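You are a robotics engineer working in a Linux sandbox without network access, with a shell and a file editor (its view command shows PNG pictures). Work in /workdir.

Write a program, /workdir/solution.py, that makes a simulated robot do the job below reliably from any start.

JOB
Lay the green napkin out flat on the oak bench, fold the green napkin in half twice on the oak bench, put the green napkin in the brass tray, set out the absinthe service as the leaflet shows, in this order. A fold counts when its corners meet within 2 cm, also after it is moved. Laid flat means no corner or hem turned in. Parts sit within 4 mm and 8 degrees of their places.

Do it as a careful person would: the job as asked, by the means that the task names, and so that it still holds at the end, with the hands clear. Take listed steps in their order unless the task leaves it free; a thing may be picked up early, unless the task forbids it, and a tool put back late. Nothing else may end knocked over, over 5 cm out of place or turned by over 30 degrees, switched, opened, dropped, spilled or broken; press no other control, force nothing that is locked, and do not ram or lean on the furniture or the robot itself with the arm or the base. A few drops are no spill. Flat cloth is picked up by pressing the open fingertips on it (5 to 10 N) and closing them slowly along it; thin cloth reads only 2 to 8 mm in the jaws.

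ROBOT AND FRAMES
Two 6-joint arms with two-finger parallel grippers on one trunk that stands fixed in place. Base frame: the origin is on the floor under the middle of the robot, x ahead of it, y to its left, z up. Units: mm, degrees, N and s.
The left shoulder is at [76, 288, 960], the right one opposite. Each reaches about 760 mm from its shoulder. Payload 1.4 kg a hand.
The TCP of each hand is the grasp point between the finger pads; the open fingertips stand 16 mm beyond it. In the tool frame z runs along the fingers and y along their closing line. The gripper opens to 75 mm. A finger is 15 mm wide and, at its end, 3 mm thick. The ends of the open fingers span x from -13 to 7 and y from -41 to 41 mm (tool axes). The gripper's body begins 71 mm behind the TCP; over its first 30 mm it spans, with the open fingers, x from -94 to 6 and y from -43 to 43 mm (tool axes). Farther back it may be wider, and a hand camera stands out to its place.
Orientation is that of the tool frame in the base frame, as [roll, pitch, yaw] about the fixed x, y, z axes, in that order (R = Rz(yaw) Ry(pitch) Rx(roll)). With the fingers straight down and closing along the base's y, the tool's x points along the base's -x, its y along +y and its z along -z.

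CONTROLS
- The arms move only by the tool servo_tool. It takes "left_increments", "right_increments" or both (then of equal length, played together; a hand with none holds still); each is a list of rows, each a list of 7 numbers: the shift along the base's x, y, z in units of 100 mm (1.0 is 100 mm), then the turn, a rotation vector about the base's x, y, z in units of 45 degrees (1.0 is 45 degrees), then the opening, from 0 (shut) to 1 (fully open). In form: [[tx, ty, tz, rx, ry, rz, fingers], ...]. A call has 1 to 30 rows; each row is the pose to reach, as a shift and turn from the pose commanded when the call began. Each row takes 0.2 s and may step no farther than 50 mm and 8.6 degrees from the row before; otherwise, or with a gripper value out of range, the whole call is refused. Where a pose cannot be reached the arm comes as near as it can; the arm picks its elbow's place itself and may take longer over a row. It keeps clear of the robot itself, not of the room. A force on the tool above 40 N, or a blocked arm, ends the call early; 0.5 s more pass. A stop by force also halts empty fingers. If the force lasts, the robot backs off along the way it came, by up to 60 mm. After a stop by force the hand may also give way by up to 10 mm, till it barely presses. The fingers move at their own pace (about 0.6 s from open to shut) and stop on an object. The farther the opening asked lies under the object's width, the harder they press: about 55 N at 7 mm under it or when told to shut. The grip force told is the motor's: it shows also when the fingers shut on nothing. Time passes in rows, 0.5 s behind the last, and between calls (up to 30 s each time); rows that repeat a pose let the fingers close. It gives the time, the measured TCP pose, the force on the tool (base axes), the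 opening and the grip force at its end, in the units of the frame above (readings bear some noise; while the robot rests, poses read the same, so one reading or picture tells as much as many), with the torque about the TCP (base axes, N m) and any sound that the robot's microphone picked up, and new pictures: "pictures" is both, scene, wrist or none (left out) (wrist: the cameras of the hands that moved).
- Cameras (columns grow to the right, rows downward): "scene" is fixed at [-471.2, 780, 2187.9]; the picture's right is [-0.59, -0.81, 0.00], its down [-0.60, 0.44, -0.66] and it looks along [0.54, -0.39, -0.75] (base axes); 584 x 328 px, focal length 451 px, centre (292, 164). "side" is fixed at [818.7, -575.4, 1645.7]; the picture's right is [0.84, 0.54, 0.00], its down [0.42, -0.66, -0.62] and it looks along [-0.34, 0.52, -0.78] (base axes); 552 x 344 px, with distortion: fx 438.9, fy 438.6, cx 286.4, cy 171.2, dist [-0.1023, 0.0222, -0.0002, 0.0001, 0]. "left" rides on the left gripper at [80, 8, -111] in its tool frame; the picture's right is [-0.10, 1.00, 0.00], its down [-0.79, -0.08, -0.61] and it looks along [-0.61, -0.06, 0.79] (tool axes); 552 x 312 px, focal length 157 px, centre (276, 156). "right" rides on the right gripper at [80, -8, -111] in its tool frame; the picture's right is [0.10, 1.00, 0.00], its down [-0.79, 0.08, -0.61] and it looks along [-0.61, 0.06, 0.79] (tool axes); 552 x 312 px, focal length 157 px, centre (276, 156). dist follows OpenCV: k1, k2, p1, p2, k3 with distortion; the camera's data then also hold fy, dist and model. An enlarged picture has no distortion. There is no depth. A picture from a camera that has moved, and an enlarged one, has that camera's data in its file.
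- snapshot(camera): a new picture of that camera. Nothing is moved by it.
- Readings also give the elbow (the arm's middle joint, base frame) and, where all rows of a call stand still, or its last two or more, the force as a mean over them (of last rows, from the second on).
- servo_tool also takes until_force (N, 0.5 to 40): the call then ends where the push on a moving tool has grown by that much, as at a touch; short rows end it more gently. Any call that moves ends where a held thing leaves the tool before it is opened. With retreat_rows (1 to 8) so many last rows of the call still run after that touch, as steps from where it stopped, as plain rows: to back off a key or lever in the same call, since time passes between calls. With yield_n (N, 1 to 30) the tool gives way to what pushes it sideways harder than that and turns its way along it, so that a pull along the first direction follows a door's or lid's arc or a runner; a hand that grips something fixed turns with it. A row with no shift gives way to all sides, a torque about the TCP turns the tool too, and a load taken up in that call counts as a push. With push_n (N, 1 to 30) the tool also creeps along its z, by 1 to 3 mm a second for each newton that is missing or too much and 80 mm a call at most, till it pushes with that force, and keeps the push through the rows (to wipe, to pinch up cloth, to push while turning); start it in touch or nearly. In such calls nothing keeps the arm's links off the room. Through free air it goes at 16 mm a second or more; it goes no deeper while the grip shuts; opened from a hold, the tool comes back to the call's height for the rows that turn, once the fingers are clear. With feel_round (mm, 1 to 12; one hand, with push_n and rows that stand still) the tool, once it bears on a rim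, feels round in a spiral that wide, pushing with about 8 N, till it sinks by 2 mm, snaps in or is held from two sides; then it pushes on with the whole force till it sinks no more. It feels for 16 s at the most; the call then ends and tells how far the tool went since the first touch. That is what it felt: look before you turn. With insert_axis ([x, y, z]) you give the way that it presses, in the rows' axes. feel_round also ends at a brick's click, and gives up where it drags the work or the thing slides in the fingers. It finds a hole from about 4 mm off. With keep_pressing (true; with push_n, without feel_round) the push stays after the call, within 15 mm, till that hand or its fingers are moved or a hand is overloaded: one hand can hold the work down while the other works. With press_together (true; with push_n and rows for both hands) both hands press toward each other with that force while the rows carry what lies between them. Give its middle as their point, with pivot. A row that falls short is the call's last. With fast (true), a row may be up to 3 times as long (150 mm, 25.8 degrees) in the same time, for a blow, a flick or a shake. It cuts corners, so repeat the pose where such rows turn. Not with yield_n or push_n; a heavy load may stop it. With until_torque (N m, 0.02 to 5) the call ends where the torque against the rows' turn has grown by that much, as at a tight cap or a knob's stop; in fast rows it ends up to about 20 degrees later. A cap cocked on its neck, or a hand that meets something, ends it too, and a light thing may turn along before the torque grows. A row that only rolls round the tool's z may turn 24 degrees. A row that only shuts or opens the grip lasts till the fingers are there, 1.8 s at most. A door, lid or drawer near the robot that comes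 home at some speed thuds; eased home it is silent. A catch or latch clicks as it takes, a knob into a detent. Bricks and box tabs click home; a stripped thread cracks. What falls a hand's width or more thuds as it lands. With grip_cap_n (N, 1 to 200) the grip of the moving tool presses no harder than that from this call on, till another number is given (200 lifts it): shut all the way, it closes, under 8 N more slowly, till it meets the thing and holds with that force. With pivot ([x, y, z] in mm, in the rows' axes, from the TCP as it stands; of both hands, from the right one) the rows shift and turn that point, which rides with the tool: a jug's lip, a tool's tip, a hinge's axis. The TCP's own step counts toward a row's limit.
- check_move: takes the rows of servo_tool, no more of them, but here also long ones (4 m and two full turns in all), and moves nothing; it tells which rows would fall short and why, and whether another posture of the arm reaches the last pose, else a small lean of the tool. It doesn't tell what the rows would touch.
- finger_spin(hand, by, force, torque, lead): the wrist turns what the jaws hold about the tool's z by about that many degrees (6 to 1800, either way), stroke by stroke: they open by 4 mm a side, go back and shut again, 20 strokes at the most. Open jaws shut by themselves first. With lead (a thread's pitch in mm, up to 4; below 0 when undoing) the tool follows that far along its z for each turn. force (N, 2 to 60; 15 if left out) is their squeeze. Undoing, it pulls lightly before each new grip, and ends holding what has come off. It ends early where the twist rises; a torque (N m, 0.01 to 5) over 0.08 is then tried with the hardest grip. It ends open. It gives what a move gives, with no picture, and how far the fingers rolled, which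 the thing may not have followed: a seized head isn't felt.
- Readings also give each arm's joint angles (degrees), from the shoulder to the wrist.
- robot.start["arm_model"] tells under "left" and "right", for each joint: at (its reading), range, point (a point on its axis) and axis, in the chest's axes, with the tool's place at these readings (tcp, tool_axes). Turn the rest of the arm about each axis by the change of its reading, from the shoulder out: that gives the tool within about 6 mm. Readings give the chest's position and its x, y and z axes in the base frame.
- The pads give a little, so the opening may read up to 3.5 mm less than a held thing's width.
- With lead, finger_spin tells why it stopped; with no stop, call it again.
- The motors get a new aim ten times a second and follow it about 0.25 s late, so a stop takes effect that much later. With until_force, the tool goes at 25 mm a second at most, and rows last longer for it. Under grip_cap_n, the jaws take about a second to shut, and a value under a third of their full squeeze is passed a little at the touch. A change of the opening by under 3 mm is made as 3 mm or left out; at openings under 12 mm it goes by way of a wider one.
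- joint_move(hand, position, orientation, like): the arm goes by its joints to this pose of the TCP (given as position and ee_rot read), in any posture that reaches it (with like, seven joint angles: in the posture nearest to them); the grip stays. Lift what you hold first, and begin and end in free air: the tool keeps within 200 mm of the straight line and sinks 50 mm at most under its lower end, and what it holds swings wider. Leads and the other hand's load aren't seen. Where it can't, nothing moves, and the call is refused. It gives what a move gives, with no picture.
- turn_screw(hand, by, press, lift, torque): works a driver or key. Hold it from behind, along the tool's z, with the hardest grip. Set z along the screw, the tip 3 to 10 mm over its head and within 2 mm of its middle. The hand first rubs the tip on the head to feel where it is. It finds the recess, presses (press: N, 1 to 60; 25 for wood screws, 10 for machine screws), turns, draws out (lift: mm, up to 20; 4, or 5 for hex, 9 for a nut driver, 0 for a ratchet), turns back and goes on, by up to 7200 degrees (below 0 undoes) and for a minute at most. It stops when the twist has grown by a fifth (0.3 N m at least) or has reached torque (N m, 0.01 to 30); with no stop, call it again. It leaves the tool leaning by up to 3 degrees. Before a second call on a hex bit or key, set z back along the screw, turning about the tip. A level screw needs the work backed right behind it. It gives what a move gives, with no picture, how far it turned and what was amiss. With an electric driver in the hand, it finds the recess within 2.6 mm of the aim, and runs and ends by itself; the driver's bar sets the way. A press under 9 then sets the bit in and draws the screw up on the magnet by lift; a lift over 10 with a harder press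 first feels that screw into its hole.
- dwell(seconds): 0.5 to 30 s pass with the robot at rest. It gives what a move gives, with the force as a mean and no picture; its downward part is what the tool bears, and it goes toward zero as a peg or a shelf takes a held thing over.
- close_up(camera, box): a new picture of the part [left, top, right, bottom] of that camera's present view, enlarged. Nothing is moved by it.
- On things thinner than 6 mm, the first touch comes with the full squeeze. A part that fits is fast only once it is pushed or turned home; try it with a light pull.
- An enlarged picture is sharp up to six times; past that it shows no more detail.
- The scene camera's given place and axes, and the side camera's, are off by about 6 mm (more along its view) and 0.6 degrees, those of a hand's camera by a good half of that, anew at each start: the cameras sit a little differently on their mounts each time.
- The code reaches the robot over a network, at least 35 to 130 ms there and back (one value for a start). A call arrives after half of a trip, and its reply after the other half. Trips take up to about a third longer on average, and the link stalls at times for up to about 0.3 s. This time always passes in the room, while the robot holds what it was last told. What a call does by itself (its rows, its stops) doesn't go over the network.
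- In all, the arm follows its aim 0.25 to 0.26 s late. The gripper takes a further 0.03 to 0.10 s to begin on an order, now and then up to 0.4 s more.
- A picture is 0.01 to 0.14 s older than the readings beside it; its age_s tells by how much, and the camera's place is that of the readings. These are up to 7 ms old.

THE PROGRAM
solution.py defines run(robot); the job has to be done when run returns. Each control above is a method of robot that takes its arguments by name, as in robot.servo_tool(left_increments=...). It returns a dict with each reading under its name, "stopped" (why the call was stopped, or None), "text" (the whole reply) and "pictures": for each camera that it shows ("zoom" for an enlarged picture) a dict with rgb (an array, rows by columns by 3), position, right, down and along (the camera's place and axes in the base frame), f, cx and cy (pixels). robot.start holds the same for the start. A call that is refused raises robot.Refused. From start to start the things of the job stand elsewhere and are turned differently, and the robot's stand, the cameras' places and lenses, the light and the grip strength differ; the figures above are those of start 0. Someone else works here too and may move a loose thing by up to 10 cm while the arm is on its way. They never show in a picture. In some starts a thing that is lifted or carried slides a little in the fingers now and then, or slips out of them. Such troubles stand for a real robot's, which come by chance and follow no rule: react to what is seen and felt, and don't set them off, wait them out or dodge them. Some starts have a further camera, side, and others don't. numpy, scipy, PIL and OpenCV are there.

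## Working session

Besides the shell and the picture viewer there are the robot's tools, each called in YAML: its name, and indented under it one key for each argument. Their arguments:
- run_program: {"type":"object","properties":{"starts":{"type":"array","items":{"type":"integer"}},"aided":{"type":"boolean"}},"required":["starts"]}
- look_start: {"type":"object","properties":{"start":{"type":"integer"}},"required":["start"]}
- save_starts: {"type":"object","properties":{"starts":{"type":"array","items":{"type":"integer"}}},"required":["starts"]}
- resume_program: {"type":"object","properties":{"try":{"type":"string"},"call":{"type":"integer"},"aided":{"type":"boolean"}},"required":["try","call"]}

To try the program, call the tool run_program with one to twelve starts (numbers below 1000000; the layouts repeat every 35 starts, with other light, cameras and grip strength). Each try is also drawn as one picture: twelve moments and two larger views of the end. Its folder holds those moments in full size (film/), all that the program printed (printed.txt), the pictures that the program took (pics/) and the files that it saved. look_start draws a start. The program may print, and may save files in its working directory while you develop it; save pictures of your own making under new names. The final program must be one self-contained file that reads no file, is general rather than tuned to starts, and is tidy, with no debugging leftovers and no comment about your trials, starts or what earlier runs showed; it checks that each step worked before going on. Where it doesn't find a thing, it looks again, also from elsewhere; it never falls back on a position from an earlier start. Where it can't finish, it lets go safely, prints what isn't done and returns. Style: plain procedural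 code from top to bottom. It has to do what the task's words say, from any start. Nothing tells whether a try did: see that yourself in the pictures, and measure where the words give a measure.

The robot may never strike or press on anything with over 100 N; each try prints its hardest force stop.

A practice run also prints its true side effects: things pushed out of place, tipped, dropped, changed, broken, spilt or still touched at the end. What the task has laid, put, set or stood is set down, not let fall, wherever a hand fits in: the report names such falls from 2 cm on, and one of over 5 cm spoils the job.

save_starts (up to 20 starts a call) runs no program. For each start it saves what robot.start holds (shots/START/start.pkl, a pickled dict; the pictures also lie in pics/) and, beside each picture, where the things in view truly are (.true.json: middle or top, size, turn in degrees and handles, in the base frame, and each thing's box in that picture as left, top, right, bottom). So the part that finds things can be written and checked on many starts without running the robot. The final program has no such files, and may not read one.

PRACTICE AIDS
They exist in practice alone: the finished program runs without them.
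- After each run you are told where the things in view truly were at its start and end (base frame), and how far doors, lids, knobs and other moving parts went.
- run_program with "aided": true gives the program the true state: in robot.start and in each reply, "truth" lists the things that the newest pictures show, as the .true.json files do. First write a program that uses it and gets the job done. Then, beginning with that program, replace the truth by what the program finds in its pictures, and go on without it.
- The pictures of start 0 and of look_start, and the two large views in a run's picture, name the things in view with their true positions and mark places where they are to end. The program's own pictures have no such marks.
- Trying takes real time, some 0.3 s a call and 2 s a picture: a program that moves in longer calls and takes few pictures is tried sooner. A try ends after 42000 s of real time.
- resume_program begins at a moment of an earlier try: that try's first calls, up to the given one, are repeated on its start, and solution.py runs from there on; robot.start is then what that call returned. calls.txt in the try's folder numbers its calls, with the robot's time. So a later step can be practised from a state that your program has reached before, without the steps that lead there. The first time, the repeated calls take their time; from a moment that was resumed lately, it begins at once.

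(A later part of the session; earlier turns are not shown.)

```bash
cd /workdir; ls runs | tail -14; grep -n "return_tray" runs/100_start351/dev.txt; awk '/return_tray/{f=1} f' runs/100_start351/dev.txt | cut -c1-220 | head -90
```

```text
099_start344
099_start345
100_start350
100_start351
100_start352
100_start353
100_start354
100_start355
100_start356
100_start357
100_start358
100_start359
100_start360
100_start365
118:== mark return_tray call 499 t=1169.8 real 2496
== mark return_tray call 499 t=1169.8 real 2496
home #500 [[483, 258, 747], [490, 260, 740], [489, 258, 741], [484, 257, 743]] 0.26 759.0
examine plank [ 6.1  0.3 -0.3] t0/0 0.52
examine glass [ 5.2  1.5 -0.1] t1/0 0.57
== plan glass 2 right lean 0 body->-180 cam->-60 q=[ 28.  28. 106.  46.  90. -92.] right lean 0 body->-180 cam->-57 q=[  21.   45.   66.   69.   90. -103.] 875
   seen [ 0.4 -1.   0. ] 0.44
shut #514 t=1197.3 right p=[ 401.9 -170.3  824.9] miss=[ 0.5 -0.   1. ] r=0.1 F=[0.1, 1.0, 1.5] open=55.7 gf=31.0
   held [-1.   0.1  1. ] 0.42 [ 5.4  1.9 -1.1] t0/0
   base [-0.4  0.6  0. ] 0.56 [ 5.5  0.8 -0.3] t0/0
   hover [0.5 0.7 1. ] 0.2
   hover [-0.7 -0.5  0.5] 0.1
   hover [ 0.2 -0.1  0.2] 0.1
   TRUE glass hover [ 0 -1 14]t0
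   down [-0.9 -0.5 -0.6] [-0.3, 0.5, 0.0]
   TRUE glass down [-1 -1  0]t0
open #533 t=1227.2 right p=[ 509.3 -174.6  831.4] miss=[ 0.   0.1 -1.2] r=0.1 F=[0.4, 0.0, 0.5] open=64.8 gf=0.0
seated? glass [ 0.  -0.6  0.8] 1.4 0.44
   TRUE glass end [-1 -1  0]t0
examine carafe [ 5.5  0.4 -0.7] t0/0 0.63
== plan carafe 1 right lean 10 body->-75 cam->-75 q=[ 10.  19. 110.  51.  80. -95.] right lean 10 body->-72 cam->-72 q=[   8.   44.   59.   78.   80. -100.] 906
   seen [-0.2  0.8  0. ] 0.45
shut #549 t=1255.8 right p=[ 393.2 -255.3  853.9] miss=[1.3 0.8 0.3] r=0.4 F=[-0.5, -0.1, 1.0] open=25.6 gf=32.0
   held [-0.6  0.2  0.9] 0.47 [ 6.7  1.4 -1.5] t0/0
   base [0.7 0.  0. ] 0.49 [ 6.1  0.8 -0.3] t0/0
   hover [ 1.8  0.6 -1.5] 0.1
   hover [1.2 0.5 1.7] 0.3
   hover [0.8 0.6 0.3] 0.3
   hover [ 0.2 -0.6  1.2] 0.1
   TRUE carafe hover [ 0 -1 15]t0
   down [ 0.7  0.9 -0.8] [0.3, -0.5, -0.5]
   TRUE carafe down [0 0 0]t0
open #575 t=1303.6 right p=[ 514.5 -245.8  860.7] miss=[-0.1  0.2 -1.1] r=0.1 F=[-1.0, -1.3, 1.7] open=34.6 gf=0.0
seated? carafe [ 0.6 -0.2  1. ] 0.3 0.51
   TRUE carafe end [0 0 0]t0
examine miniature [5.9 0.1 1.7] t1/0 0.66
== plan miniature 1 right lean 10 body->-165 cam->-165 q=[ -4.  -2. 143.  30.  87. -19.] right lean 10 body->-162 cam->-162 q=[  0.  44.  67.  60.  87. -18.] 877
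   seen [-1.6 -2.6  0. ] 0.53
shut #592 t=1336.4 right p=[ 267.5 -321.7  826.4] miss=[-1.  -0.1 -0.6] r=0.2 F=[-0.4, 1.2, 0.9] open=16.0 gf=32.1
   held [-1.5  0.5  0.6] 0.55 [4.8 0.7 0.1] t1/1
   base [-0.4 -0.4  0. ] 0.59 [ 5.6  0.4 -0.3] t0/0
   hover [ 0.4 -0.7 -0.7] 0.3
   TRUE miniature hover [ 1  0 11]t1
   down [-0.8  0.2  1.1] [0.4, 0.5, 3.0]
   TRUE miniature down [0 0 0]t1
open #606 t=1357.0 right p=[ 509.3 -303.6  833.6] miss=[0.  0.  0.1] r=0.0 F=[-1.2, -0.3, 0.2] open=24.9 gf=0.1
seated? miniature [-0.2  1.2 -0.4] 0.7 0.54
   TRUE miniature end [-1  1  0]t0
examine bowl [4.8 0.  1.6] t1/0 0.80
== plan bowl 13 right lean 0 body->-180 cam->90 q=[ 18.  20. 134.  26.  90. 108.] right lean 0 body->-180 cam->93 q=[11. 45. 59. 76. 90. 98.] 905
   seen [0.6 1.8 0. ] 0.43
shut #622 t=1392.6 right p=[ 317.4 -170.7  771.9] miss=[-0.   0.5 -0.7] r=0.4 F=[-0.9, -0.1, 0.4] open=55.3 gf=26.9
   held [-0.1 -0.   1.9] 0.48 [ 5.5  1.1 -1.1] t1/0
   base [-0.8 -0.7  0. ] 0.51 [ 5.3  0.6 -0.8] t0/0
   hover [ 1.7 -1.7 -0.3] 0.5
   hover [-0.3 -1.2 -1.1] 0.3
   TRUE bowl hover [-1 -2 15]t1
   down [ 0.1  1.5 -0.4] [0.9, 0.0, 2.3]
   TRUE bowl down [0 0 0]t0
open #640 t=1422.4 right p=[ 506.9 -167.3  856.8] miss=[-0.3 -0.  -1.5] r=0.2 F=[-0.6, -0.4, 1.0] open=64.2 gf=0.1
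seated? bowl [ 0.2 -0.2 -0.2] 0.9 0.57
   TRUE bowl end [0 0 0]t0
examine cube [ 5.3 -0.4 -1.6] t1/0 0.67
== plan cube 45 right lean 20 body->171 cam->171 q=[ 10.  33. 115.  12.  96.  17.] right lean 20 body->-177 cam->-177 q=[17. 35. 79. 46. 94. 12.] 889
   seen [0.2 1.  0. ] 0.59
open #655 t=1450.3 right p=[ 450.  -234.4  770.5] miss=[12.   4.2  8.5] r=2.9 F=[-1.9, -1.0, 5.1] open=41.4 gf=0.0
examine plank [ 6.5  1.9 -0.3] t0/0 0.48
examine cube [ 5.7  1.1 -1.9] t4/0 0.73
== plan cube 43 right lean 20 body->173 cam->173 q=[ 10.  33. 115.  12.  96.  16.] right lean 20 body->-177 cam->-177 q=[17. 36. 78. 47. 95. 13.] 889
   seen [0.  0.2 0. ] 0.55
open #670 t=1480.5 right p=[ 450.6 -238.7  769.8] miss=[12.4 -0.7  8.3] r=3.0 F=[-0.7, -1.7, 5.0] open=41.4 gf=0.0
examine plank [ 6.5  1.8 -0.3] t0/0 0.48
examine cube [ 5.2  1.2 -1.3] t4/0 0.75
== plan cube 40 right lean 20 body->173 cam->173 q=[ 10.  33. 115.  12.  96.  16.] right lean 20 body->-177 cam->-177 q=[17. 36. 78. 47. 95. 13.] 889
   seen [-0.2  0.4  0. ] 0.54
open #685 t=1510.5 right p=[ 449.5 -238.7  769.7] miss=[12.  -1.   7.5] r=2.8 F=[-1.2, -0.3, 4.3] open=41.0 gf=0.0
examine plank [ 6.6  1.9 -0.3] t0/0 0.47
examine cube [ 5.7  1.3 -1.1] t4/0 0.75
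== plan cube 39 right lean 20 body->173 cam->173 q=[ 10.  33. 115.  12.  96.  16.] right lean 20 body->-177 cam->-177 q=[17. 36. 78. 47. 95. 13.] 889
   seen [-0.2 -0.4  0. ] 0.54
open #702 t=1545.9 right p=[ 449.  -238.6  770. ] miss=[11.  -0.2  7.7] r=2.6 F=[-0.9, -0.1, 3.8] open=41.0 gf=0.1
examine plank [ 6.5  1.7 -0.3] t0/0 0.47
examine cube [ 5.6  1.3 -1.2] t4/0 0.74
== plan cube 39 right lean 20 body->173 cam->173 q=[ 10.  33. 115.  12.  96.  16.] right lean 20 body->-177 cam->-177 q=[17. 36. 78. 47. 95. 13.] 889
   seen [-0.4 -0.4  0. ] 0.54
open #717 t=1576.0 right p=[ 449.2 -238.7  770.4] miss=[11.5 -0.2  8.1] r=2.7 F=[-1.6, -0.3, 3.7] open=40.9 gf=0.1
examine plank [ 6.8  1.9 -0.3] t0/0 0.47
examine cube [ 5.6  1.2 -1.1] t3/0 0.73
== plan cube 39 right lean 20 body->173 cam->173 q=[ 10.  33. 115.  12.  96.  16.] right lean 20 body->-177 cam->-177 q=[17. 36. 78. 47. 95. 13.] 889
   seen [-0.4 -0.2  0. ] 0.53
open #732 t=1605.6 right p=[ 449.5 -239.1  770.2] miss=[11.8 -0.7  7.8] r=2.6 F=[-0.4, -0.6, 3.6] open=41.4 gf=0.1
```

```bash
cd /workdir; awk '/mark return_tray/{f=1} f' runs/100_start353/dev.txt | cut -c1-260 | head -50; head -12 runs/100_start353/dev.txt | cut -c1-400; echo; awk '/mark cal/{f=1} f' runs/100_start365/dev.txt | cut -c1-260 | head -12;  awk '/mark return_tray/{f=1} f' runs/100_start365/dev.txt | grep -n "==" | cut -c1-260 | head -20
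```

```text
== mark return_tray call 481 t=1107.8 real 2042
home #482 [[537, 362, 745], [542, 364, 740], [540, 360, 744], [534, 358, 744]] 0.26 754.0
examine plank [-10.8 -11.6   0.3] t0/0 0.53
examine glass [-7.8 -7.5 -0.3] t1/0 0.64
== plan glass 1 right lean 10 body->-180 cam->-180 q=[ 20.  26. 109.  36.  93.  20.] right lean 10 body->178 cam->178 q=[-11.  46.  63.  61.  88.  -9.] 875
   seen [-0.4 -0.2  0. ] 0.45
shut #496 t=1137.1 right p=[ 387.9 -176.7  823.1] miss=[ 0.1 -0.9  0. ] r=0.4 F=[0.2, 0.0, 2.2] open=56.4 gf=33.3
   held [-0.3  0.2  1.2] 0.52 [-11.4 -11.3  -2.1] t1/1
   base [-0.   0.4  0. ] 0.56 [-10.9 -11.2   0.3] t0/0
   hover [-0.7 -1.3 -1. ] 0.1
   hover [-1.8 -0.3  0.6] 0.3
   hover [-1.5  0.4 -1. ] 0.6
   hover [-1.2 -1.1 -0.9] 0.2
   hover [-1.6  0.  -2.3] 0.3
   TRUE glass hover [-1  0 24]t1
   press 4.7 [16.4 -3.3  0.2]
   down [16.4 -3.3  0.2] [-1.5, 1.5, 1.3]
   TRUE glass down [ 7  0 -1]t13
   held [ 8.9  0.1 -0.1] 0.35 [ -8.1 -13.3  -6.1] t6/15
   base [-0.8 -1.4  0. ] 0.52 [-11.5 -12.6   0.3] t0/0
   hover [-0.6 -1.5 -0.2] 0.2
   hover [-1.4 -0.4 -0. ] 0.4
   hover [ 0.4  1.1 -0.9] 0.1
   hover [-1.2 -0.6  0.7] 0.1
   hover [-1.7 -0.6 -0.2] 0.2
   TRUE glass hover [-8  0 20]t10
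   down [-2.4  0.8  2.3] [-0.8, 0.1, 3.8]
   TRUE glass down [-8  0  3]t11
open #559 t=1257.4 right p=[ 509.  -393.3  834.5] miss=[ 0.  -0.2 -1.6] r=0.1 F=[0.2, 0.2, 0.5] open=65.2 gf=0.0
seated? glass [6.9 2.6 3.8] 18.0 0.5
   TRUE glass end [-2  1 -3]t18
examine plank [-10.5 -10.7   0.3] t0/0 0.47
examine glass [-12.5 -11.5   0.3] t18/18 0.65
== plan glass 6 right lean 12 body->177 cam->177 q=[-11.  47.  71.  50.  88.  -8.] right lean 30 body->178 cam->178 q=[-13.  27.  97.  27.  85.  -9.] 880
   seen [-0.8  0.6  0. ] 0.44
shut #579 t=1297.7 right p=[ 512.6 -389.6  830.8] miss=[-2.8  1.5 -4.4] r=0.7 F=[-1.0, -0.8, 0.8] open=56.2 gf=33.3
   held [-3.7  0.3  6.1] 0.49 [ -7.8 -10.   -3. ] t0/1
   base [-0.8  0.2  0. ] 0.5 [-11.4 -10.5   0.3] t0/0
   hover [-2.  -0.1 -1.5] 0.3
   hover [-0.9 -1.  -0. ] 0.3
   hover [-2.3 -0.  -0.6] 0.2
   hover [-1.6 -0.2 -1.6] 0.4
   hover [-1.8 -0.8 -0. ] 0.4
   TRUE glass hover [-6  0 23]t1
   press 5.0 [4.7 0.5 6.5]
   down [4.7 0.5 6.5] [0.9, -0.4, 0.4]
   TRUE glass down [-4  1  5]t6
   held [ 5.8  0.1 -3.7] 0.52 [ -5.9 -10.2  -3.4] t6/7
   base [-0.8  0.1  0. ] 0.48 [-11.  -10.4   0.3] t0/0
   hover [-0.8  0.1  0.5] 0.1
stock glas [-7.6 -8.1  0.2] t0/0 [0.55] cara [-11.8  -9.3  -1.9] t0/0 [0.54, 0.37, 0.23] mini [-13.3  -5.3  -0.1] t0/0 [0.68, 0.27] bowl [-7.4 -5.4 -1.7] t0/0 [0.82, 0.48, 0.33] cube [-5.8 -5.8  2. ] t0/90 [0.55, 0.35, 0.34] stop [-8.3 -4.6 -1.8] t0/0 [0.7, 0.36, 0.18] stir [-12.4  -7.9   0.3] t0/0 [0.53] plan [-10.3 -11.1   0.2] t0/0 [0.49]
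== mark cal call 49 t=94.5 real 178
examine glass [-7.  -8.1 -0.7] t0/0 0.65
examine carafe [-13.2 -10.    0. ] t1/0 0.75
examine cube [-5.1 -3.8 -0.1] t5/90 0.70
== park cube 4 [ 373. -306.  743.] 0 right lean 0 body->-180 cam->-76 q=[ 46.  30. 123.  27.  90. -58.] right lean 0 body->-180 cam->-90 q=[  6.  20. 119.  41.  90. -84.]
   seen [-2.2 -0.8  0. ] 0.45
shut #67 t=138.0 right p=[ 285.7 -114.9  754.3] miss=[-1.8 -1.4 -1.5] r=0.4 F=[-1.0, 0.0, 2.0] open=15.6 gf=11.6
   held [-0.8  0.   0. ] 0.4 [-12.1  -6.6  -2.1] t0/89
open #78 t=156.7 right p=[ 372.1 -310.9  762. ] miss=[ 0.1 -0.6  0.2] r=0.3 F=[-0.5, 0.8, 0.5] open=24.6 gf=0.0
== mark clear_bench call 83 t=168.8 real 249
   tray [436. 406. 757.] 14.5 0.54

== mark cal call 49 t=95.5 real 233
examine glass [ 6.5 -5.  -3.3] t86/87 0.53
== park glass 24 [ 370. -296.  742.] 0 right lean 26 body->100 cam->-80 q=[ 39.  55.  82.  56. 112. -59.] right lean 60 body->150 cam->150 q=[ 19.  -5. 160. -23. 131.  30.]
   seen [-0.6  3.   0. ] 0.4
shut #60 t=134.1 right p=[ 411.8 -132.3  767.9] miss=[-0.1  1.6 -0.4] r=0.3 F=[1.7, -0.2, 1.9] open=54.7 gf=31.1
   held [1.3 0.2 0.5] 0.28 [ 8.8 -5.8 -2.7] t0/1
open #71 t=156.2 right p=[ 363.3 -291.5  817.9] miss=[-0.7 -0.1 -0.1] r=0.1 F=[-1.1, 0.8, 2.0] open=63.8 gf=0.0
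examine glass [ 3.2 -4.5 -0.4] t0/0 0.66
examine carafe [ 3.4 -6.  -0.7] t0/0 0.70
examine miniature [ 4.7 -4.   1.3] t91/90 0.60
== park miniature 382 [ 409. -383.  757.] 90 right lean 22 body->-25 cam->88 q=[ 22.  24. 142.  29.  74. 111.] right lean 14 body->-45 cam->88 q=[-12.  32.  88.  71.  82.  78.]
== mark clear_bench call 331 t=221.8 real 402
1:== mark return_tray call 639 t=994.9 real 1886
5:== plan glass 2 right lean 10 body->135 cam->135 q=[ -0.  17. 122.  34.  97.  44.] right lean 10 body->135 cam->135 q=[-23.  46.  59.  66.  94.  22.] 896
21:== plan carafe 1 right lean 10 body->135 cam->135 q=[-17.  13. 119.  39.  95.  27.] right lean 10 body->135 cam->135 q=[-15.  39.  68.  64.  95.  30.] 907
38:== plan miniature 999
39:== park miniature 224 [ 370. -333.  757.] 90 right lean 22 body->-26 cam->87 q=[ 22.  24. 142.  30.  74. 111.] right lean 10 body->-90 cam->90 q=[ -6.  23. 122.  36.  80.  84.]
46:== plan miniature 21 right lean 41 body->89 cam->-91 q=[ 31.  51. 103.  51. 124. -50.] right lean 50 body->-165 cam->-165 q=[-14.  13. 128.  -7.  69. -19.] 874
47:== park miniature 20 [ 370. -296.  742.] 0 right lean 41 body->89 cam->-91 q=[ 31.  51. 103.  51. 124. -50.] right lean 50 body->-120 cam->-120 q=[-19.   7. 133.  27.  41. -73.]
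54:== plan miniature 1 right lean 10 body->-75 cam->-75 q=[   3.   18.  120.   44.   80. -102.] right lean 10 body->-75 cam->-75 q=[  -6.   38.   76.   70.   81. -110.] 878
71:== plan bowl 13 right lean 0 body->-180 cam->-90 q=[ 15.  12. 146.  21.  90. -75.] right lean 0 body->-180 cam->-91 q=[ -18.   43.   63.   74.   90. -108.] 906
80:== plan bowl 13 right lean 0 body->-180 cam->-90 q=[ 15.  12. 146.  22.  90. -75.] right lean 0 body->-180 cam->-91 q=[ -18.   42.   64.   74.   90. -107.] 906
88:== plan bowl 13 right lean 0 body->-180 cam->-90 q=[ 16.  16. 140.  23.  90. -75.] right lean 0 body->-180 cam->-90 q=[ -18.   42.   64.   74.   90. -108.] 906
101:== plan cube 75 right lean 10 body->-36 cam->144 q=[-15.  17. 147.  26.  86.  21.] right lean 10 body->90 cam->-90 q=[ -14.   40.   73.   65.  100. -104.] 892
116:== plan stopper 8 right lean 0 body->-180 cam->-150 q=[-23.   8. 150.  21.  90. -53.] right lean 0 body->-180 cam->-121 q=[ -9.  44.  55.  81.  90. -69.] 930
130:== plan stirrer 1 right lean 8 body->100 cam->100 q=[-38.  17. 112.  45.  96.  42.] right lean 10 body->104 cam->104 q=[ -2.  36.  64.  77. 100.  73.] 943
142:== mark set_out_service call 1239 t=1738.4 real 2789
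```

```bash
cd /workdir; awk '/mark return_tray/{f=1} f' runs/100_start353/dev.txt | cut -c1-200 | sed -n 50,85p; cat dev/plog.py; cd dev; python plog.py 100_start353 right 508 530
```

```text
   hover [-0.8  0.1  0.5] 0.1
   TRUE glass hover [-7  1 16]t1
   down [ 5.2 -1.   5.8] [-0.5, 1.1, 2.7]
   TRUE glass down [-4  0  7]t4
   held [ 5.6  0.  -4.4] 0.49 [ -6.6 -10.2  -2.8] t6/6
   base [ 0. -0.  0.] 0.4 [-11.2 -10.4   0.3] t0/0
   hover [-0.4 -0.2  0.2] 0.1
   TRUE glass hover [-5  1 15]t1
   down [ 7.1 -3.3  6. ] [-0.7, 1.1, 2.6]
   TRUE glass down [-1 -1  6]t4
   held [ 4.3  0.1 -4.2] 0.51 [ -4.6 -10.7  -2.4] t6/6
   base [0.  0.1 0. ] 0.33 [-11.1 -10.3   0.3] t0/0
   hover [ 4.3 -3.  18.9] 0.7
   hover [ 4.9 -4.2 18.5] 0.9
   hover [ 5.4 -3.  18.9] 1.0
   hover [ 5.7 -3.1 19. ] 1.1
   hover [ 6.1 -1.4 18.9] 1.0
   TRUE glass hover [-5  1 34]t2
   down [ 6.7 -7.  30.9] [-3.7, 1.2, 34.5]
   TRUE glass down [-4 -4 36]t2
   held [-0.2  0.2  0.3] 0.51 [ -4.1 -11.7  -2.9] t2/2
   base [-1.3 -1.2  0. ] 0.17 [-13.6 -11.6   0.3] t0/0
   held [ 0.1 -0.2 -0.3] 0.44 [ -4.5 -11.8  -4.2] t19/18
open #679 t=1461.4 right p=[ 504.4 -389.8  826.3] miss=[-0.2  1.  -3.9] r=0.3 F=[-0.4, -1.5, 0.6] open=65.2 gf=0.1
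examine plank [-11.3 -11.7   0.2] t0/0 0.54
examine glass [-74.3 -13.7   7.5] t95/113 0.45
== plan glass 128 right lean 32 body->-145 cam->171 q=[-21.  40.  99.  22.  64. -12.] right lean 70 body->-122 cam->58 q=[-34.  55.  84.  46.  20.  84.] 873
== park glass 108 [ 376. -275.  772.] 90 right lean 5 body->178 cam->178 q=[-11.  51.  74.  50.  89.  -9.] right lean 0 body->180 cam->90 q=[ 10.  14. 109.  58.  90. 100.]
   seen [ -6.7 -12.1   0. ] 0.2
open #696 t=1490.5 right p=[ 487.3 -392.4  845.1] miss=[ 0.2 -0.9  0.2] r=0.2 F=[0.1, 0.3, 0.0] open=75.0 gf=0.1
examine plank [-10.  -10.8   0.2] t0/0 0.50
examine glass [-74.6 -12.9   7.4] t95/113 0.44
== plan glass 165 right lean 32 body->-146 cam->170 q=[-21.  40. 100.  21.  64. -11.] right lean 70 body->-122 cam->58 q=[-34.  55.  84.  45.  20.  85.] 873
== park glass 108 [ 376. -275.  772.] 90 right lean 5 body->177 cam->177 q=[-11.  50.  76.  49.  89.  -9.] right lean 0 body->180 cam->90 q=[ 10.  14. 109.  58.  90. 100.]
   seen [ -5.8 -11.1   0. ] 0.22
open #712 t=1521.7 right p=[ 486.8 -390.9  844.5] miss=[-0.  -0.4 -0.6] r=0.2 F=[0.2, -0.2, 1.3] open=75.0 gf=0.1
import sys,pickle,glob,numpy as np
from lib import *
np.set_printoptions(precision=1,suppress=True,linewidth=190)
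run,h,a,b=sys.argv[1],sys.argv[2],int(sys.argv[3]),int(sys.argv[4])
d=pickle.load(open(glob.glob(f'/workdir/runs/{run}*')[0]+'/log.pkl','rb'))
ARM.update(d['arm'])
for i,(name,kw,r,p) in enumerate(d['log']):
    if a<=i<=b and h+'_position' in r and kw.get(h+'_increments'):
        q=read_joints(h,r)+ARM[h]['offset']; o=r.get('orders',{}).get(h)
        P,R=forward(h,q)
        print(i,len(kw.get(h+'_increments',[])),P,'aim',o[2][0] if o else '','tilt %.2f'%np.degrees(R[2,1]),'y->%.0f'%heading(R[:,1]),'F',r[h+'_force'],'T',r[h+'_ft_torque'],'op',r[h+'_opening'],r[h+'_gripper_force'],r.get('stopped') or '')
508 12 [ 512.3 -391.8  857.8] aim [ 510.9 -392.2  853.4] tilt -0.05 y->88 F [0.1, -0.2, -0.6] T [-0.03, 0.07, 0.03] op 56.2 32.3 
509 8 [ 512.3 -392.   849.7] aim [ 510.9 -392.2  845.4] tilt -0.37 y->88 F [0.6, -1.2, -1.1] T [0.01, 0.02, 0.03] op 56.2 32.8 
510 6 [ 512.8 -391.2  857.2] aim [ 510.9 -392.2  853.4] tilt -0.14 y->88 F [1.1, -0.7, -2.5] T [-0.03, 0.0, -0.01] op 56.2 32.4 
511 8 [ 512.9 -391.3  848.2] aim [ 510.9 -392.2  845.4] tilt -0.32 y->88 F [-0.6, 0.8, -0.5] T [0.02, 0.0, 0.0] op 56.2 32.6 
512 6 [ 512.8 -390.5  855.4] aim [ 510.9 -392.2  853.4] tilt -0.17 y->88 F [0.2, 0.2, -2.3] T [-0.02, -0.01, -0.01] op 56.2 33.0 
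513 10 [ 512.2 -394.7  856.4] aim [ 510.9 -392.2  853.4] tilt -0.07 y->88 F [-2.9, 0.9, -0.8] T [-0.01, 0.03, 0.0] op 56.2 32.7 
514 11 [ 513.4 -391.8  855.9] aim [ 510.9 -392.2  853.4] tilt 0.00 y->88 F [0.0, -0.3, -0.3] T [-0.01, 0.03, 0.0] op 56.2 32.5 
515 8 [ 512.7 -392.8  848.2] aim [ 510.9 -392.2  845.4] tilt -0.38 y->88 F [0.2, -0.8, -1.2] T [0.03, 0.05, 0.01] op 56.2 32.2 
516 6 [ 514.  -390.4  856.1] aim [ 510.9 -392.2  853.4] tilt -0.16 y->88 F [-0.1, 0.0, -2.8] T [-0.04, 0.0, -0.03] op 56.2 31.9 
517 11 [ 512.6 -392.6  858. ] aim [ 510.9 -392.2  853.4] tilt -0.11 y->88 F [-0.5, 0.1, -0.3] T [-0.05, 0.03, -0.03] op 56.2 32.4 
518 12 [ 511.1 -394.3  856.2] aim [ 510.9 -392.2  853.4] tilt -0.47 y->88 F [0.3, -0.9, -0.8] T [0.01, 0.0, 0.04] op 56.2 32.9 
519 8 [ 512.  -393.7  846.8] aim [ 510.9 -392.2  845.4] tilt -0.18 y->88 F [0.5, 0.1, -0.1] T [-0.01, 0.0, 0.0] op 56.2 32.1 
520 6 [ 511.2 -393.5  857. ] aim [ 510.9 -392.2  853.4] tilt -0.20 y->88 F [-0.6, 0.9, -2.4] T [-0.03, 0.03, 0.02] op 56.2 32.1 
521 11 [ 511.4 -393.3  852.7] aim [ 510.9 -392.2  853.4] tilt -0.00 y->88 F [-0.3, 0.0, -0.8] T [0.0, 0.02, 0.02] op 56.2 32.1 
522 12 [ 513.4 -390.8  857.9] aim [ 510.9 -392.2  853.4] tilt -0.10 y->88 F [0.3, -0.2, -0.4] T [-0.02, 0.02, 0.01] op 56.2 32.8 
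524 13 [ 518.8 -392.4  840.8] aim [ 510.9 -392.2  829.9] tilt -0.54 y->89 F [1.4, -1.3, 4.8] T [0.01, 0.15, -0.02] op 56.2 32.8 
525 8 [ 518.6 -392.1  838.6] aim [ 510.9 -392.2  837.1] tilt -0.51 y->88 F [0.5, 0.4, 8.4] T [0.01, 0.09, 0.04] op 56.2 32.1 
526 8 [ 525.  -395.5  833.1] aim [ 510.9 -392.2  835.9] tilt -0.48 y->88 F [1.5, -0.7, 14.4] T [-0.05, 0.03, 0.03] op 56.2 32.4 
527 8 [ 523.  -395.8  830.4] aim [ 510.9 -392.2  831.5] tilt -0.55 y->88 F [2.8, 0.1, 20.8] T [0.01, -0.02, -0.02] op 56.2 31.8 
528 8 [ 526.1 -396.1  835.7] aim [ 510.9 -392.2  830.5] tilt -0.66 y->88 F [-1.5, 1.5, 1.3] T [0.03, -0.06, -0.02] op 56.2 31.9 
530 6 [ 527.  -396.2  836.8] aim [ 523.8 -394.9  832.3] tilt -0.71 y->88 F [-1.5, -0.3, 1.2] T [0.01, -0.03, 0.0] op 56.2 31.6 
```

```bash
cd /workdir/dev; cat src/10_arm.py
```

```text
# ---------------------------------------------------------------- arm model

SIDE = {"left": 1.0, "right": -1.0}
SHOULDER = {hand: np.array([60.0, 300.0 * side, 960.0]) for hand, side in SIDE.items()}
UPPER_ARM, FOREARM, FOREARM_BEND, WRIST = 264.0, 252.2, 13.76, 74.0
HAND = np.array([44.0, 0.0, 166.3])
RANGE = np.array([[-148, 173], [-88, 118], [22, 175], [-88, 88], [2, 178], [-118, 118]], float)
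SAG = np.array([0, 0.02, 0.04, 0.17, 0.3, 0])
BACKLASH = np.array([0.14, 0.1, 0.0, 0.12, 0.04, 0.08])
DRAG = np.array([1.0, 0.3, 0.3, 0.06, 0.08, 0.1])
STIFFNESS = np.radians([80, 80, 80, 10, 10, 10])
FULL_OPENING = 75.0
TRUNK = np.array([160, 860])  # its front and its top


def other_hand(hand):
    return "left" if hand == "right" else "right"


def link_angles(q):
    return np.radians([q[..., 1], q[..., 1] + q[..., 2] - FOREARM_BEND, q[..., 1] + q[..., 2] + q[..., 3]])


def forward(hand, q):
    """Place and axes of the tool for one set of joint angles, or for many."""
    side, q = SIDE[hand], np.asarray(q, float)
    yaw = np.radians(-side * q[..., 0])
    upper, fore, wrist = link_angles(q)
    out = 20 + UPPER_ARM * np.sin(upper) + FOREARM * np.sin(fore) + WRIST * np.sin(wrist)
    up = UPPER_ARM * np.cos(upper) + FOREARM * np.cos(fore) + WRIST * np.cos(wrist)
    axes = Rotation.from_euler("ZYX", np.stack([yaw, wrist, np.radians(side * (90 - q[..., 4]))], -1)).as_matrix()
    axes = axes @ turn(-side * q[..., 5:] * Z)
    return SHOULDER[hand] + np.stack([out * np.cos(yaw), out * np.sin(yaw), up], -1) + axes @ HAND, axes


def joints(hand, place, axes):
    """The joint angles for a tool pose; out of reach, the elbow comes out overstretched."""
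    side = SIDE[hand]
    wrist = place - axes @ HAND - SHOULDER[hand]
    yaw = heading(wrist)
    x, _, z = (turn(Z * -yaw) @ axes).T
    pitch = np.arctan2(z[0], z[2]) % (2 * np.pi)
    out, up = length(wrist[:2]) - 20 - WRIST * np.sin(pitch), wrist[2] - WRIST * np.cos(pitch)
    stretch = (out ** 2 + up ** 2 - UPPER_ARM ** 2 - FOREARM ** 2) / (2 * UPPER_ARM * FOREARM)
    bend = np.arccos(np.clip(stretch, -1, 1))
    shoulder = np.degrees(np.arctan2(out, up) - np.arctan2(FOREARM * np.sin(bend), UPPER_ARM + FOREARM * np.cos(bend)))
    elbow = np.degrees(bend - max(0, stretch - 1)) + FOREARM_BEND
    normal = np.array([np.cos(pitch), 0, -np.sin(pitch)])
    return np.array([-side * yaw, shoulder, elbow, np.degrees(pitch) - shoulder - elbow,
                     90 + side * np.degrees(np.arcsin(np.clip(z[1], -1, 1))),
                     side * np.degrees(np.arctan2(x @ np.cross(normal, z), x @ normal))])


def leeway(hand, place, axes):
    """How many degrees the tightest joint has left at this pose; below 0 it is out of reach."""
    q = joints(hand, place, axes) - ARM[hand]["offset"]
    return min((q - RANGE[:, 0]).min(), (RANGE[:, 1] - q).min())


def weight_on_joints(hand, q):
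    """The torques (N m) that the arm's own weight puts on its joints."""
    upper, fore, wrist = np.sin(link_angles(q))
    tilt = np.radians(q[4] - 90)
    on_wrist = wrist * (1.05 + 0.62 * np.cos(tilt)) + 0.07 * np.cos(link_angles(q)[2]) * np.cos(np.radians(q[5]))
    on_elbow = on_wrist + 5.44 * fore
    return np.array([0, on_elbow + 8.93 * upper, on_elbow, on_wrist, -0.62 * np.sin(tilt) * -np.cos(link_angles(q)[2]), 0])


def push_on_joints(hand, q):
    """The torques (N m) that the motors need for the force that the tool is to exert."""
    return ARM[hand]["push"] @ slopes(hand, q)[:3] * np.degrees(0.001)


def slack(hand, q, way):
    """How far the links stand from their motors by sag and backlash, after moving that way."""
    weight = weight_on_joints(hand, q) - push_on_joints(hand, q)
    return SAG * weight + BACKLASH * np.tanh((weight - DRAG * way) / (0.6 * DRAG))


def friction(hand, q):
    """How far each motor's order has to lead it, to move it backward and to move it forward."""
    usual = np.array([0.42, 0.35 + 0.11 * abs(weight_on_joints(hand, q)[1]), 0.95, 0.8, 0.8, 0.75])
    return ARM[hand]["friction"] * [-usual, usual]


# ---------------------------------------------------------------- moving

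def read_pose(hand, reply):
    return np.array(reply[hand + "_position"]), Rotation.from_euler("xyz", reply[hand + "_ee_rot"], degrees=True).as_matrix()


def slopes(hand, q):
    """The tool's shift and turn for a degree of each joint."""
    (place, axes), (places, all_axes) = forward(hand, q), forward(hand, q + 0.01 * np.eye(6))
    return np.c_[places - place, turn_of(all_axes @ axes.T)].T / 0.01


def read_joints(hand, reply):
    """The motors' angles, from their own readings and the reading of the tool's pose together."""
    q = np.delete(reply[hand + "_joint angles"], 2)
    (place, axes), (read_place, read_axes) = forward(hand, q), read_pose(hand, reply)
    noise = np.array([0.12] * 3 + [0.04] * 3)
    table = slopes(hand, q) / noise[:, None]
    return q + np.linalg.solve(table.T @ table + np.eye(6) / 0.035 ** 2, table.T @ (np.r_[read_place - place, turn_of(read_axes @ axes.T)] / noise))


def take_readings(reply):
    JOB["reply"] = reply
    for hand, arm in ARM.items():
        q = read_joints(hand, reply)
        step = q - arm["motors"]
        arm["way"] = np.clip(arm["way"] + np.where(abs(step) > 0.06, step, 0) / 0.16, -1, 1)
        arm["motors"], arm["opening"] = q, reply[hand + "_opening"]
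    return reply


def wake(robot):
    """Sets up what is known of the arms before they have moved."""
    JOB.clear()
    JOB["robot"] = robot
    for hand in SIDE:
        model, camera = robot.start["arm_model"][hand], robot.start["pictures"][hand]
        axes = turn(turn_of(np.array(model["tool_axes"]).T))
        place = np.array(model["tcp"]) + robot.start["chest position"]
        q = read_joints(hand, robot.start)
        ARM[hand] = dict(motors=q, order=q, way=np.zeros(6), offset=np.zeros(6), aim=(place, axes), push=np.zeros(3), friction=np.ones((2, 6)), unsure=False,
                         grip=robot.start[hand + "_opening"], inner=-SIDE[hand], mount_error=np.zeros(6), lens=(camera["f"], np.array(camera["rgb"].shape[1::-1])),
                         mount=(axes.T @ (camera["position"] - place), axes.T @ camera_axes(camera)))
    take_readings(robot.start)


def true_joints(hand):
    arm = ARM[hand]
    return arm["motors"] + arm["offset"] + slack(hand, arm["motors"], arm["way"])


def tool(hand):
    """Where the tool truly is."""
    return forward(hand, true_joints(hand))


def send(orders, grips, rest=3, **options):
    """Plays joint orders with their openings, for one hand or both, and rests so many rows. Returns the last reply."""
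    robot, count = JOB["robot"], max(len(order) for order in orders.values()) + rest
    orders = {hand: np.array([ARM[hand]["order"], *order] + [order[-1]] * (count - len(order))) for hand, order in orders.items()}
    grips = {hand: np.array([ARM[hand]["grip"], *grip] + [grip[-1]] * (count - len(grip))) for hand, grip in grips.items()}
    parts = np.ones(count)
    limit = 2.9 if options.get("fast") else 0.96
    for hand, order in orders.items():
        places, axes = forward(hand, order)
        parts = np.max([parts, length(np.diff(places, axis=0)) / 50 / limit,
                        length(turn_of(axes[1:] @ axes[:-1].transpose(0, 2, 1))) / 8.6 / limit], axis=0)
    times = np.concatenate([k + np.arange(1, n + 1) / n for k, n in enumerate(np.ceil(parts).astype(int))])
    for first in range(0, len(times), 30):
        rows = {}
        for hand, arm in ((hand, ARM[hand]) for hand in orders):
            table = np.c_[orders[hand], grips[hand]]
            table = np.stack([np.interp(times[first:first + 30], np.arange(count + 1), column) for column in table.T], 1)
            (place, axes), (places, all_axes) = forward(hand, arm["order"]), forward(hand, table[:, :6])
            rows[hand + "_increments"] = np.c_[(places - place) / 100, turn_of(all_axes @ axes.T) / 45,
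                                               np.clip(table[:, 6] / FULL_OPENING, 0, 1)].tolist()
            arm["order"], arm["grip"] = table[-1, :6], table[-1, 6]
        reply = take_readings(robot.servo_tool(**rows, **options))
        if reply["stopped"] or "out of reach" in reply["text"]:
            for hand, arm in ((hand, ARM[hand]) for hand in orders):
                lead = 0 if reply["stopped"] else np.clip(9 * arm["way"], *friction(hand, arm["motors"]))
                arm.update(order=arm["motors"] + lead, aim=tool(hand), push=np.zeros(3), unsure=True)
            reply["stopped"] = reply["stopped"] or "out of reach"
            break
    return reply


def renew_order(hand):
    """After a stop it is only roughly known what the arm was last told; this tells it its pose anew."""
    place, axes = forward(hand, ARM[hand]["order"])
    try:
        take_readings(JOB["robot"].joint_move(hand=hand, position=place.tolist(), like=JOB["reply"][hand + "_joint angles"],
                                              orientation=Rotation.from_matrix(axes).as_euler("xyz", degrees=True).tolist()))
        ARM[hand]["unsure"] = bool(JOB["reply"]["stopped"])
        log('   renewed', hand, lead_of(hand))  #dev
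    except JOB["robot"].Refused as e:  #dev
        log('   renew refused', e)  #dev
    except JOB["robot"].Refused:
        pass


def lead_of(hand):
    """By how much each motor's order lies ahead of it against the friction."""
    arm = ARM[hand]
    return arm["order"] - arm["motors"] - push_on_joints(hand, arm["motors"]) / STIFFNESS


def orders_for(hand, path, push=None):
    """The motor orders that take the links along a path of true joint angles, leading the friction.

    The force that the tool exerts changes evenly to `push` on the way.
    """
    arm = ARM[hand]
    last, lead, way = true_joints(hand), lead_of(hand), arm["way"]
    orders = []
    for q, arm["push"] in zip(path, np.linspace(arm["push"], arm["push"] if push is None else push, len(path) + 1)[1:]):
        moves = abs(q - last) > 0.07
        way = np.where(moves, np.sign(q - last), way)
        lead = np.clip(np.where(moves, 9 * way, lead), *friction(hand, q))
        last = np.where(moves, q, last)
        order = q - arm["offset"] - slack(hand, q, way) + lead + push_on_joints(hand, q) / STIFFNESS
        orders.append(np.clip(order, RANGE[:, 0] - [0, 0, 4, 0, 0, 0], RANGE[:, 1] - 1))
    return orders


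def line(start, end, step, count=None):
    """Poses along a straight line, the start left out."""
    spin = turn_of(end[1] @ start[1].T)
    count = count or max(1, int(np.ceil(max(length(end[0] - start[0]) / step, length(spin) / min(7.0, step / 3)))))
    return [(start[0] + (end[0] - start[0]) * k, turn(spin * k) @ start[1]) for k in np.arange(1, count + 1) / count]


def drive(paths, grip=None, push=None, free=True, **options):
    """Takes each hand through its true joint angles, one set a row, easing into the last.

    A move that ends in free air tells how much friction the joints have.
    """
    starts = {hand: true_joints(hand) for hand in paths}
    paths = {hand: np.array([starts[hand], *path]) for hand, path in paths.items()}
    paths = {hand: [*path[1:-1], *(path[-1] - np.outer([0.45, 0.15, 0], path[-1] - path[-2]))] for hand, path in paths.items()}
    reply = send({hand: orders_for(hand, path, push) for hand, path in paths.items()},
                 {hand: [ARM[hand]["grip"] if grip is None else grip] * len(path) for hand, path in paths.items()}, **options)
    for hand, path in paths.items():
        travel = path[-1] - [starts[hand], *path][-5:][0]
        if free and not reply["stopped"] and ARM[hand]["unsure"]:
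            if tool(hand)[0][2] > BENCH + 50:
                renew_order(hand)
        elif free and not reply["stopped"]:
            share = np.where([travel < -0.7, travel > 0.7], np.clip(lead_of(hand) / friction(hand, path[-1]), 0.6, 1.5), 1)
            ARM[hand]["friction"] = np.clip(ARM[hand]["friction"] * share ** 0.4, 0.45, 1.9)
    return reply


def follow(paths, grip=None, **options):
    """Takes each hand through its list of true tool poses, one a row."""
    for hand, path in paths.items():
        ARM[hand]["aim"] = path[-1]
    return drive({hand: [joints(hand, *pose) for pose in path] for hand, path in paths.items()}, grip, **options)


def move(hand, *stops, step=35, grip=None, **options):
    """Straight lines through stops, each a place or a (place, axes) pair."""
    path = [ARM[hand]["aim"]]
    for stop in stops:
        path += line(path[-1], stop if isinstance(stop, tuple) else (np.asarray(stop, float), path[-1][1]), step)
    return follow({hand: path[1:]}, grip, **options)


def settle(hand, margin=1.0, tries=4):
    """Brings the joints that stuck short of the aim up to it anew, from above. Returns the miss."""
    goal = joints(hand, *ARM[hand]["aim"])
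    for _ in range(tries):
        q = true_joints(hand)
        effect = slopes(hand, q) * (goal - q) * np.array([1, 1, 1, 1.2, 1.2, 1.2])[:, None]
        if length(effect.sum(1)) < margin:
            break
        stuck = length(effect.T) > min(0.45 * margin, 0.9 * length(effect.T).max())
        end = np.where(stuck, goal, q)
        back = end - stuck * np.where([0, 1, 1, 1, 0, 0], [0, 1, 1, -1, 0, 0], np.sign(goal - q))
        drive({hand: [back, back, back, (back + end) / 2, end]})
    return length(tool(hand)[0] - ARM[hand]["aim"][0])


def set_fingers(hands, opening, rows=1, **options):
    """Opens or shuts the fingers over so many rows while the arms keep their orders."""
    hands = [hands] if isinstance(hands, str) else hands
    return send({hand: [ARM[hand]["order"]] * rows for hand in hands},
                {hand: list(np.linspace(ARM[hand]["grip"], opening, rows + 1)[1:]) for hand in hands}, **options)


# Balls, each a middle in the tool's axes and a radius, that cover the hand but for its fingertips.
HAND_BALLS = np.array([[-44, 0, -235, 84], [-44, 0, -166, 62], [-44, 0, -112, 42], [30, 0, -135, 22], [85, 0, -118, 30]]
                      + [[x, y, z, radius] for y in (-30, 30) for x, z, radius in ((-78, -87, 22), (-44, -87, 24), (-10, -87, 22), (-55, -55, 18),
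                                                                                  (-20, -50, 24), (-12, -20, 18))], float)


def balls(hand, place, axes):
    """Balls that cover the hand and the forearm."""
    q = joints(hand, place, axes)
    upper, fore, _ = link_angles(q)
    out = along(-SIDE[hand] * q[0])
    elbow = SHOULDER[hand] + (20 + UPPER_ARM * np.sin(upper)) * out + UPPER_ARM * np.cos(upper) * Z
    forearm = elbow + np.outer(np.linspace(0, FOREARM, 5), np.sin(fore) * out + np.cos(fore) * Z)
    return np.r_[np.c_[place + HAND_BALLS[:, :3] @ axes.T, HAND_BALLS[:, 3]], np.c_[forearm, np.full(5, 60)]]


def clearance(poses, posts=None, berth=83):
    """The least room that the arms have, from each other, the trunk, the bench and these posts (x, y, radius, top)."""
    parts = [balls(hand, *pose) for hand, pose in poses.items()]
    every = np.concatenate(parts)
    posts = JOB.get("posts", []) if posts is None else posts
    room = min((length(np.maximum(every[:, [0, 2]] - TRUNK + (25, 37), 0)) - berth).min(), (every[:, 2] - every[:, 3]).min() - BENCH)
    if len(posts):
        posts = np.array(posts)
        gaps = np.maximum([cdist(every[:, :2], posts[:, :2]) - posts[:, 2], every[:, 2:3] - posts[:, 3]], 0)
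        room = min(room, (np.hypot(*gaps) - every[:, 3:]).min())
    if len(parts) == 2:
        room = min(room, (cdist(parts[0][:, :3], parts[1][:, :3]) - parts[0][:, 3:] - parts[1][:, 3]).min())
    return room
```

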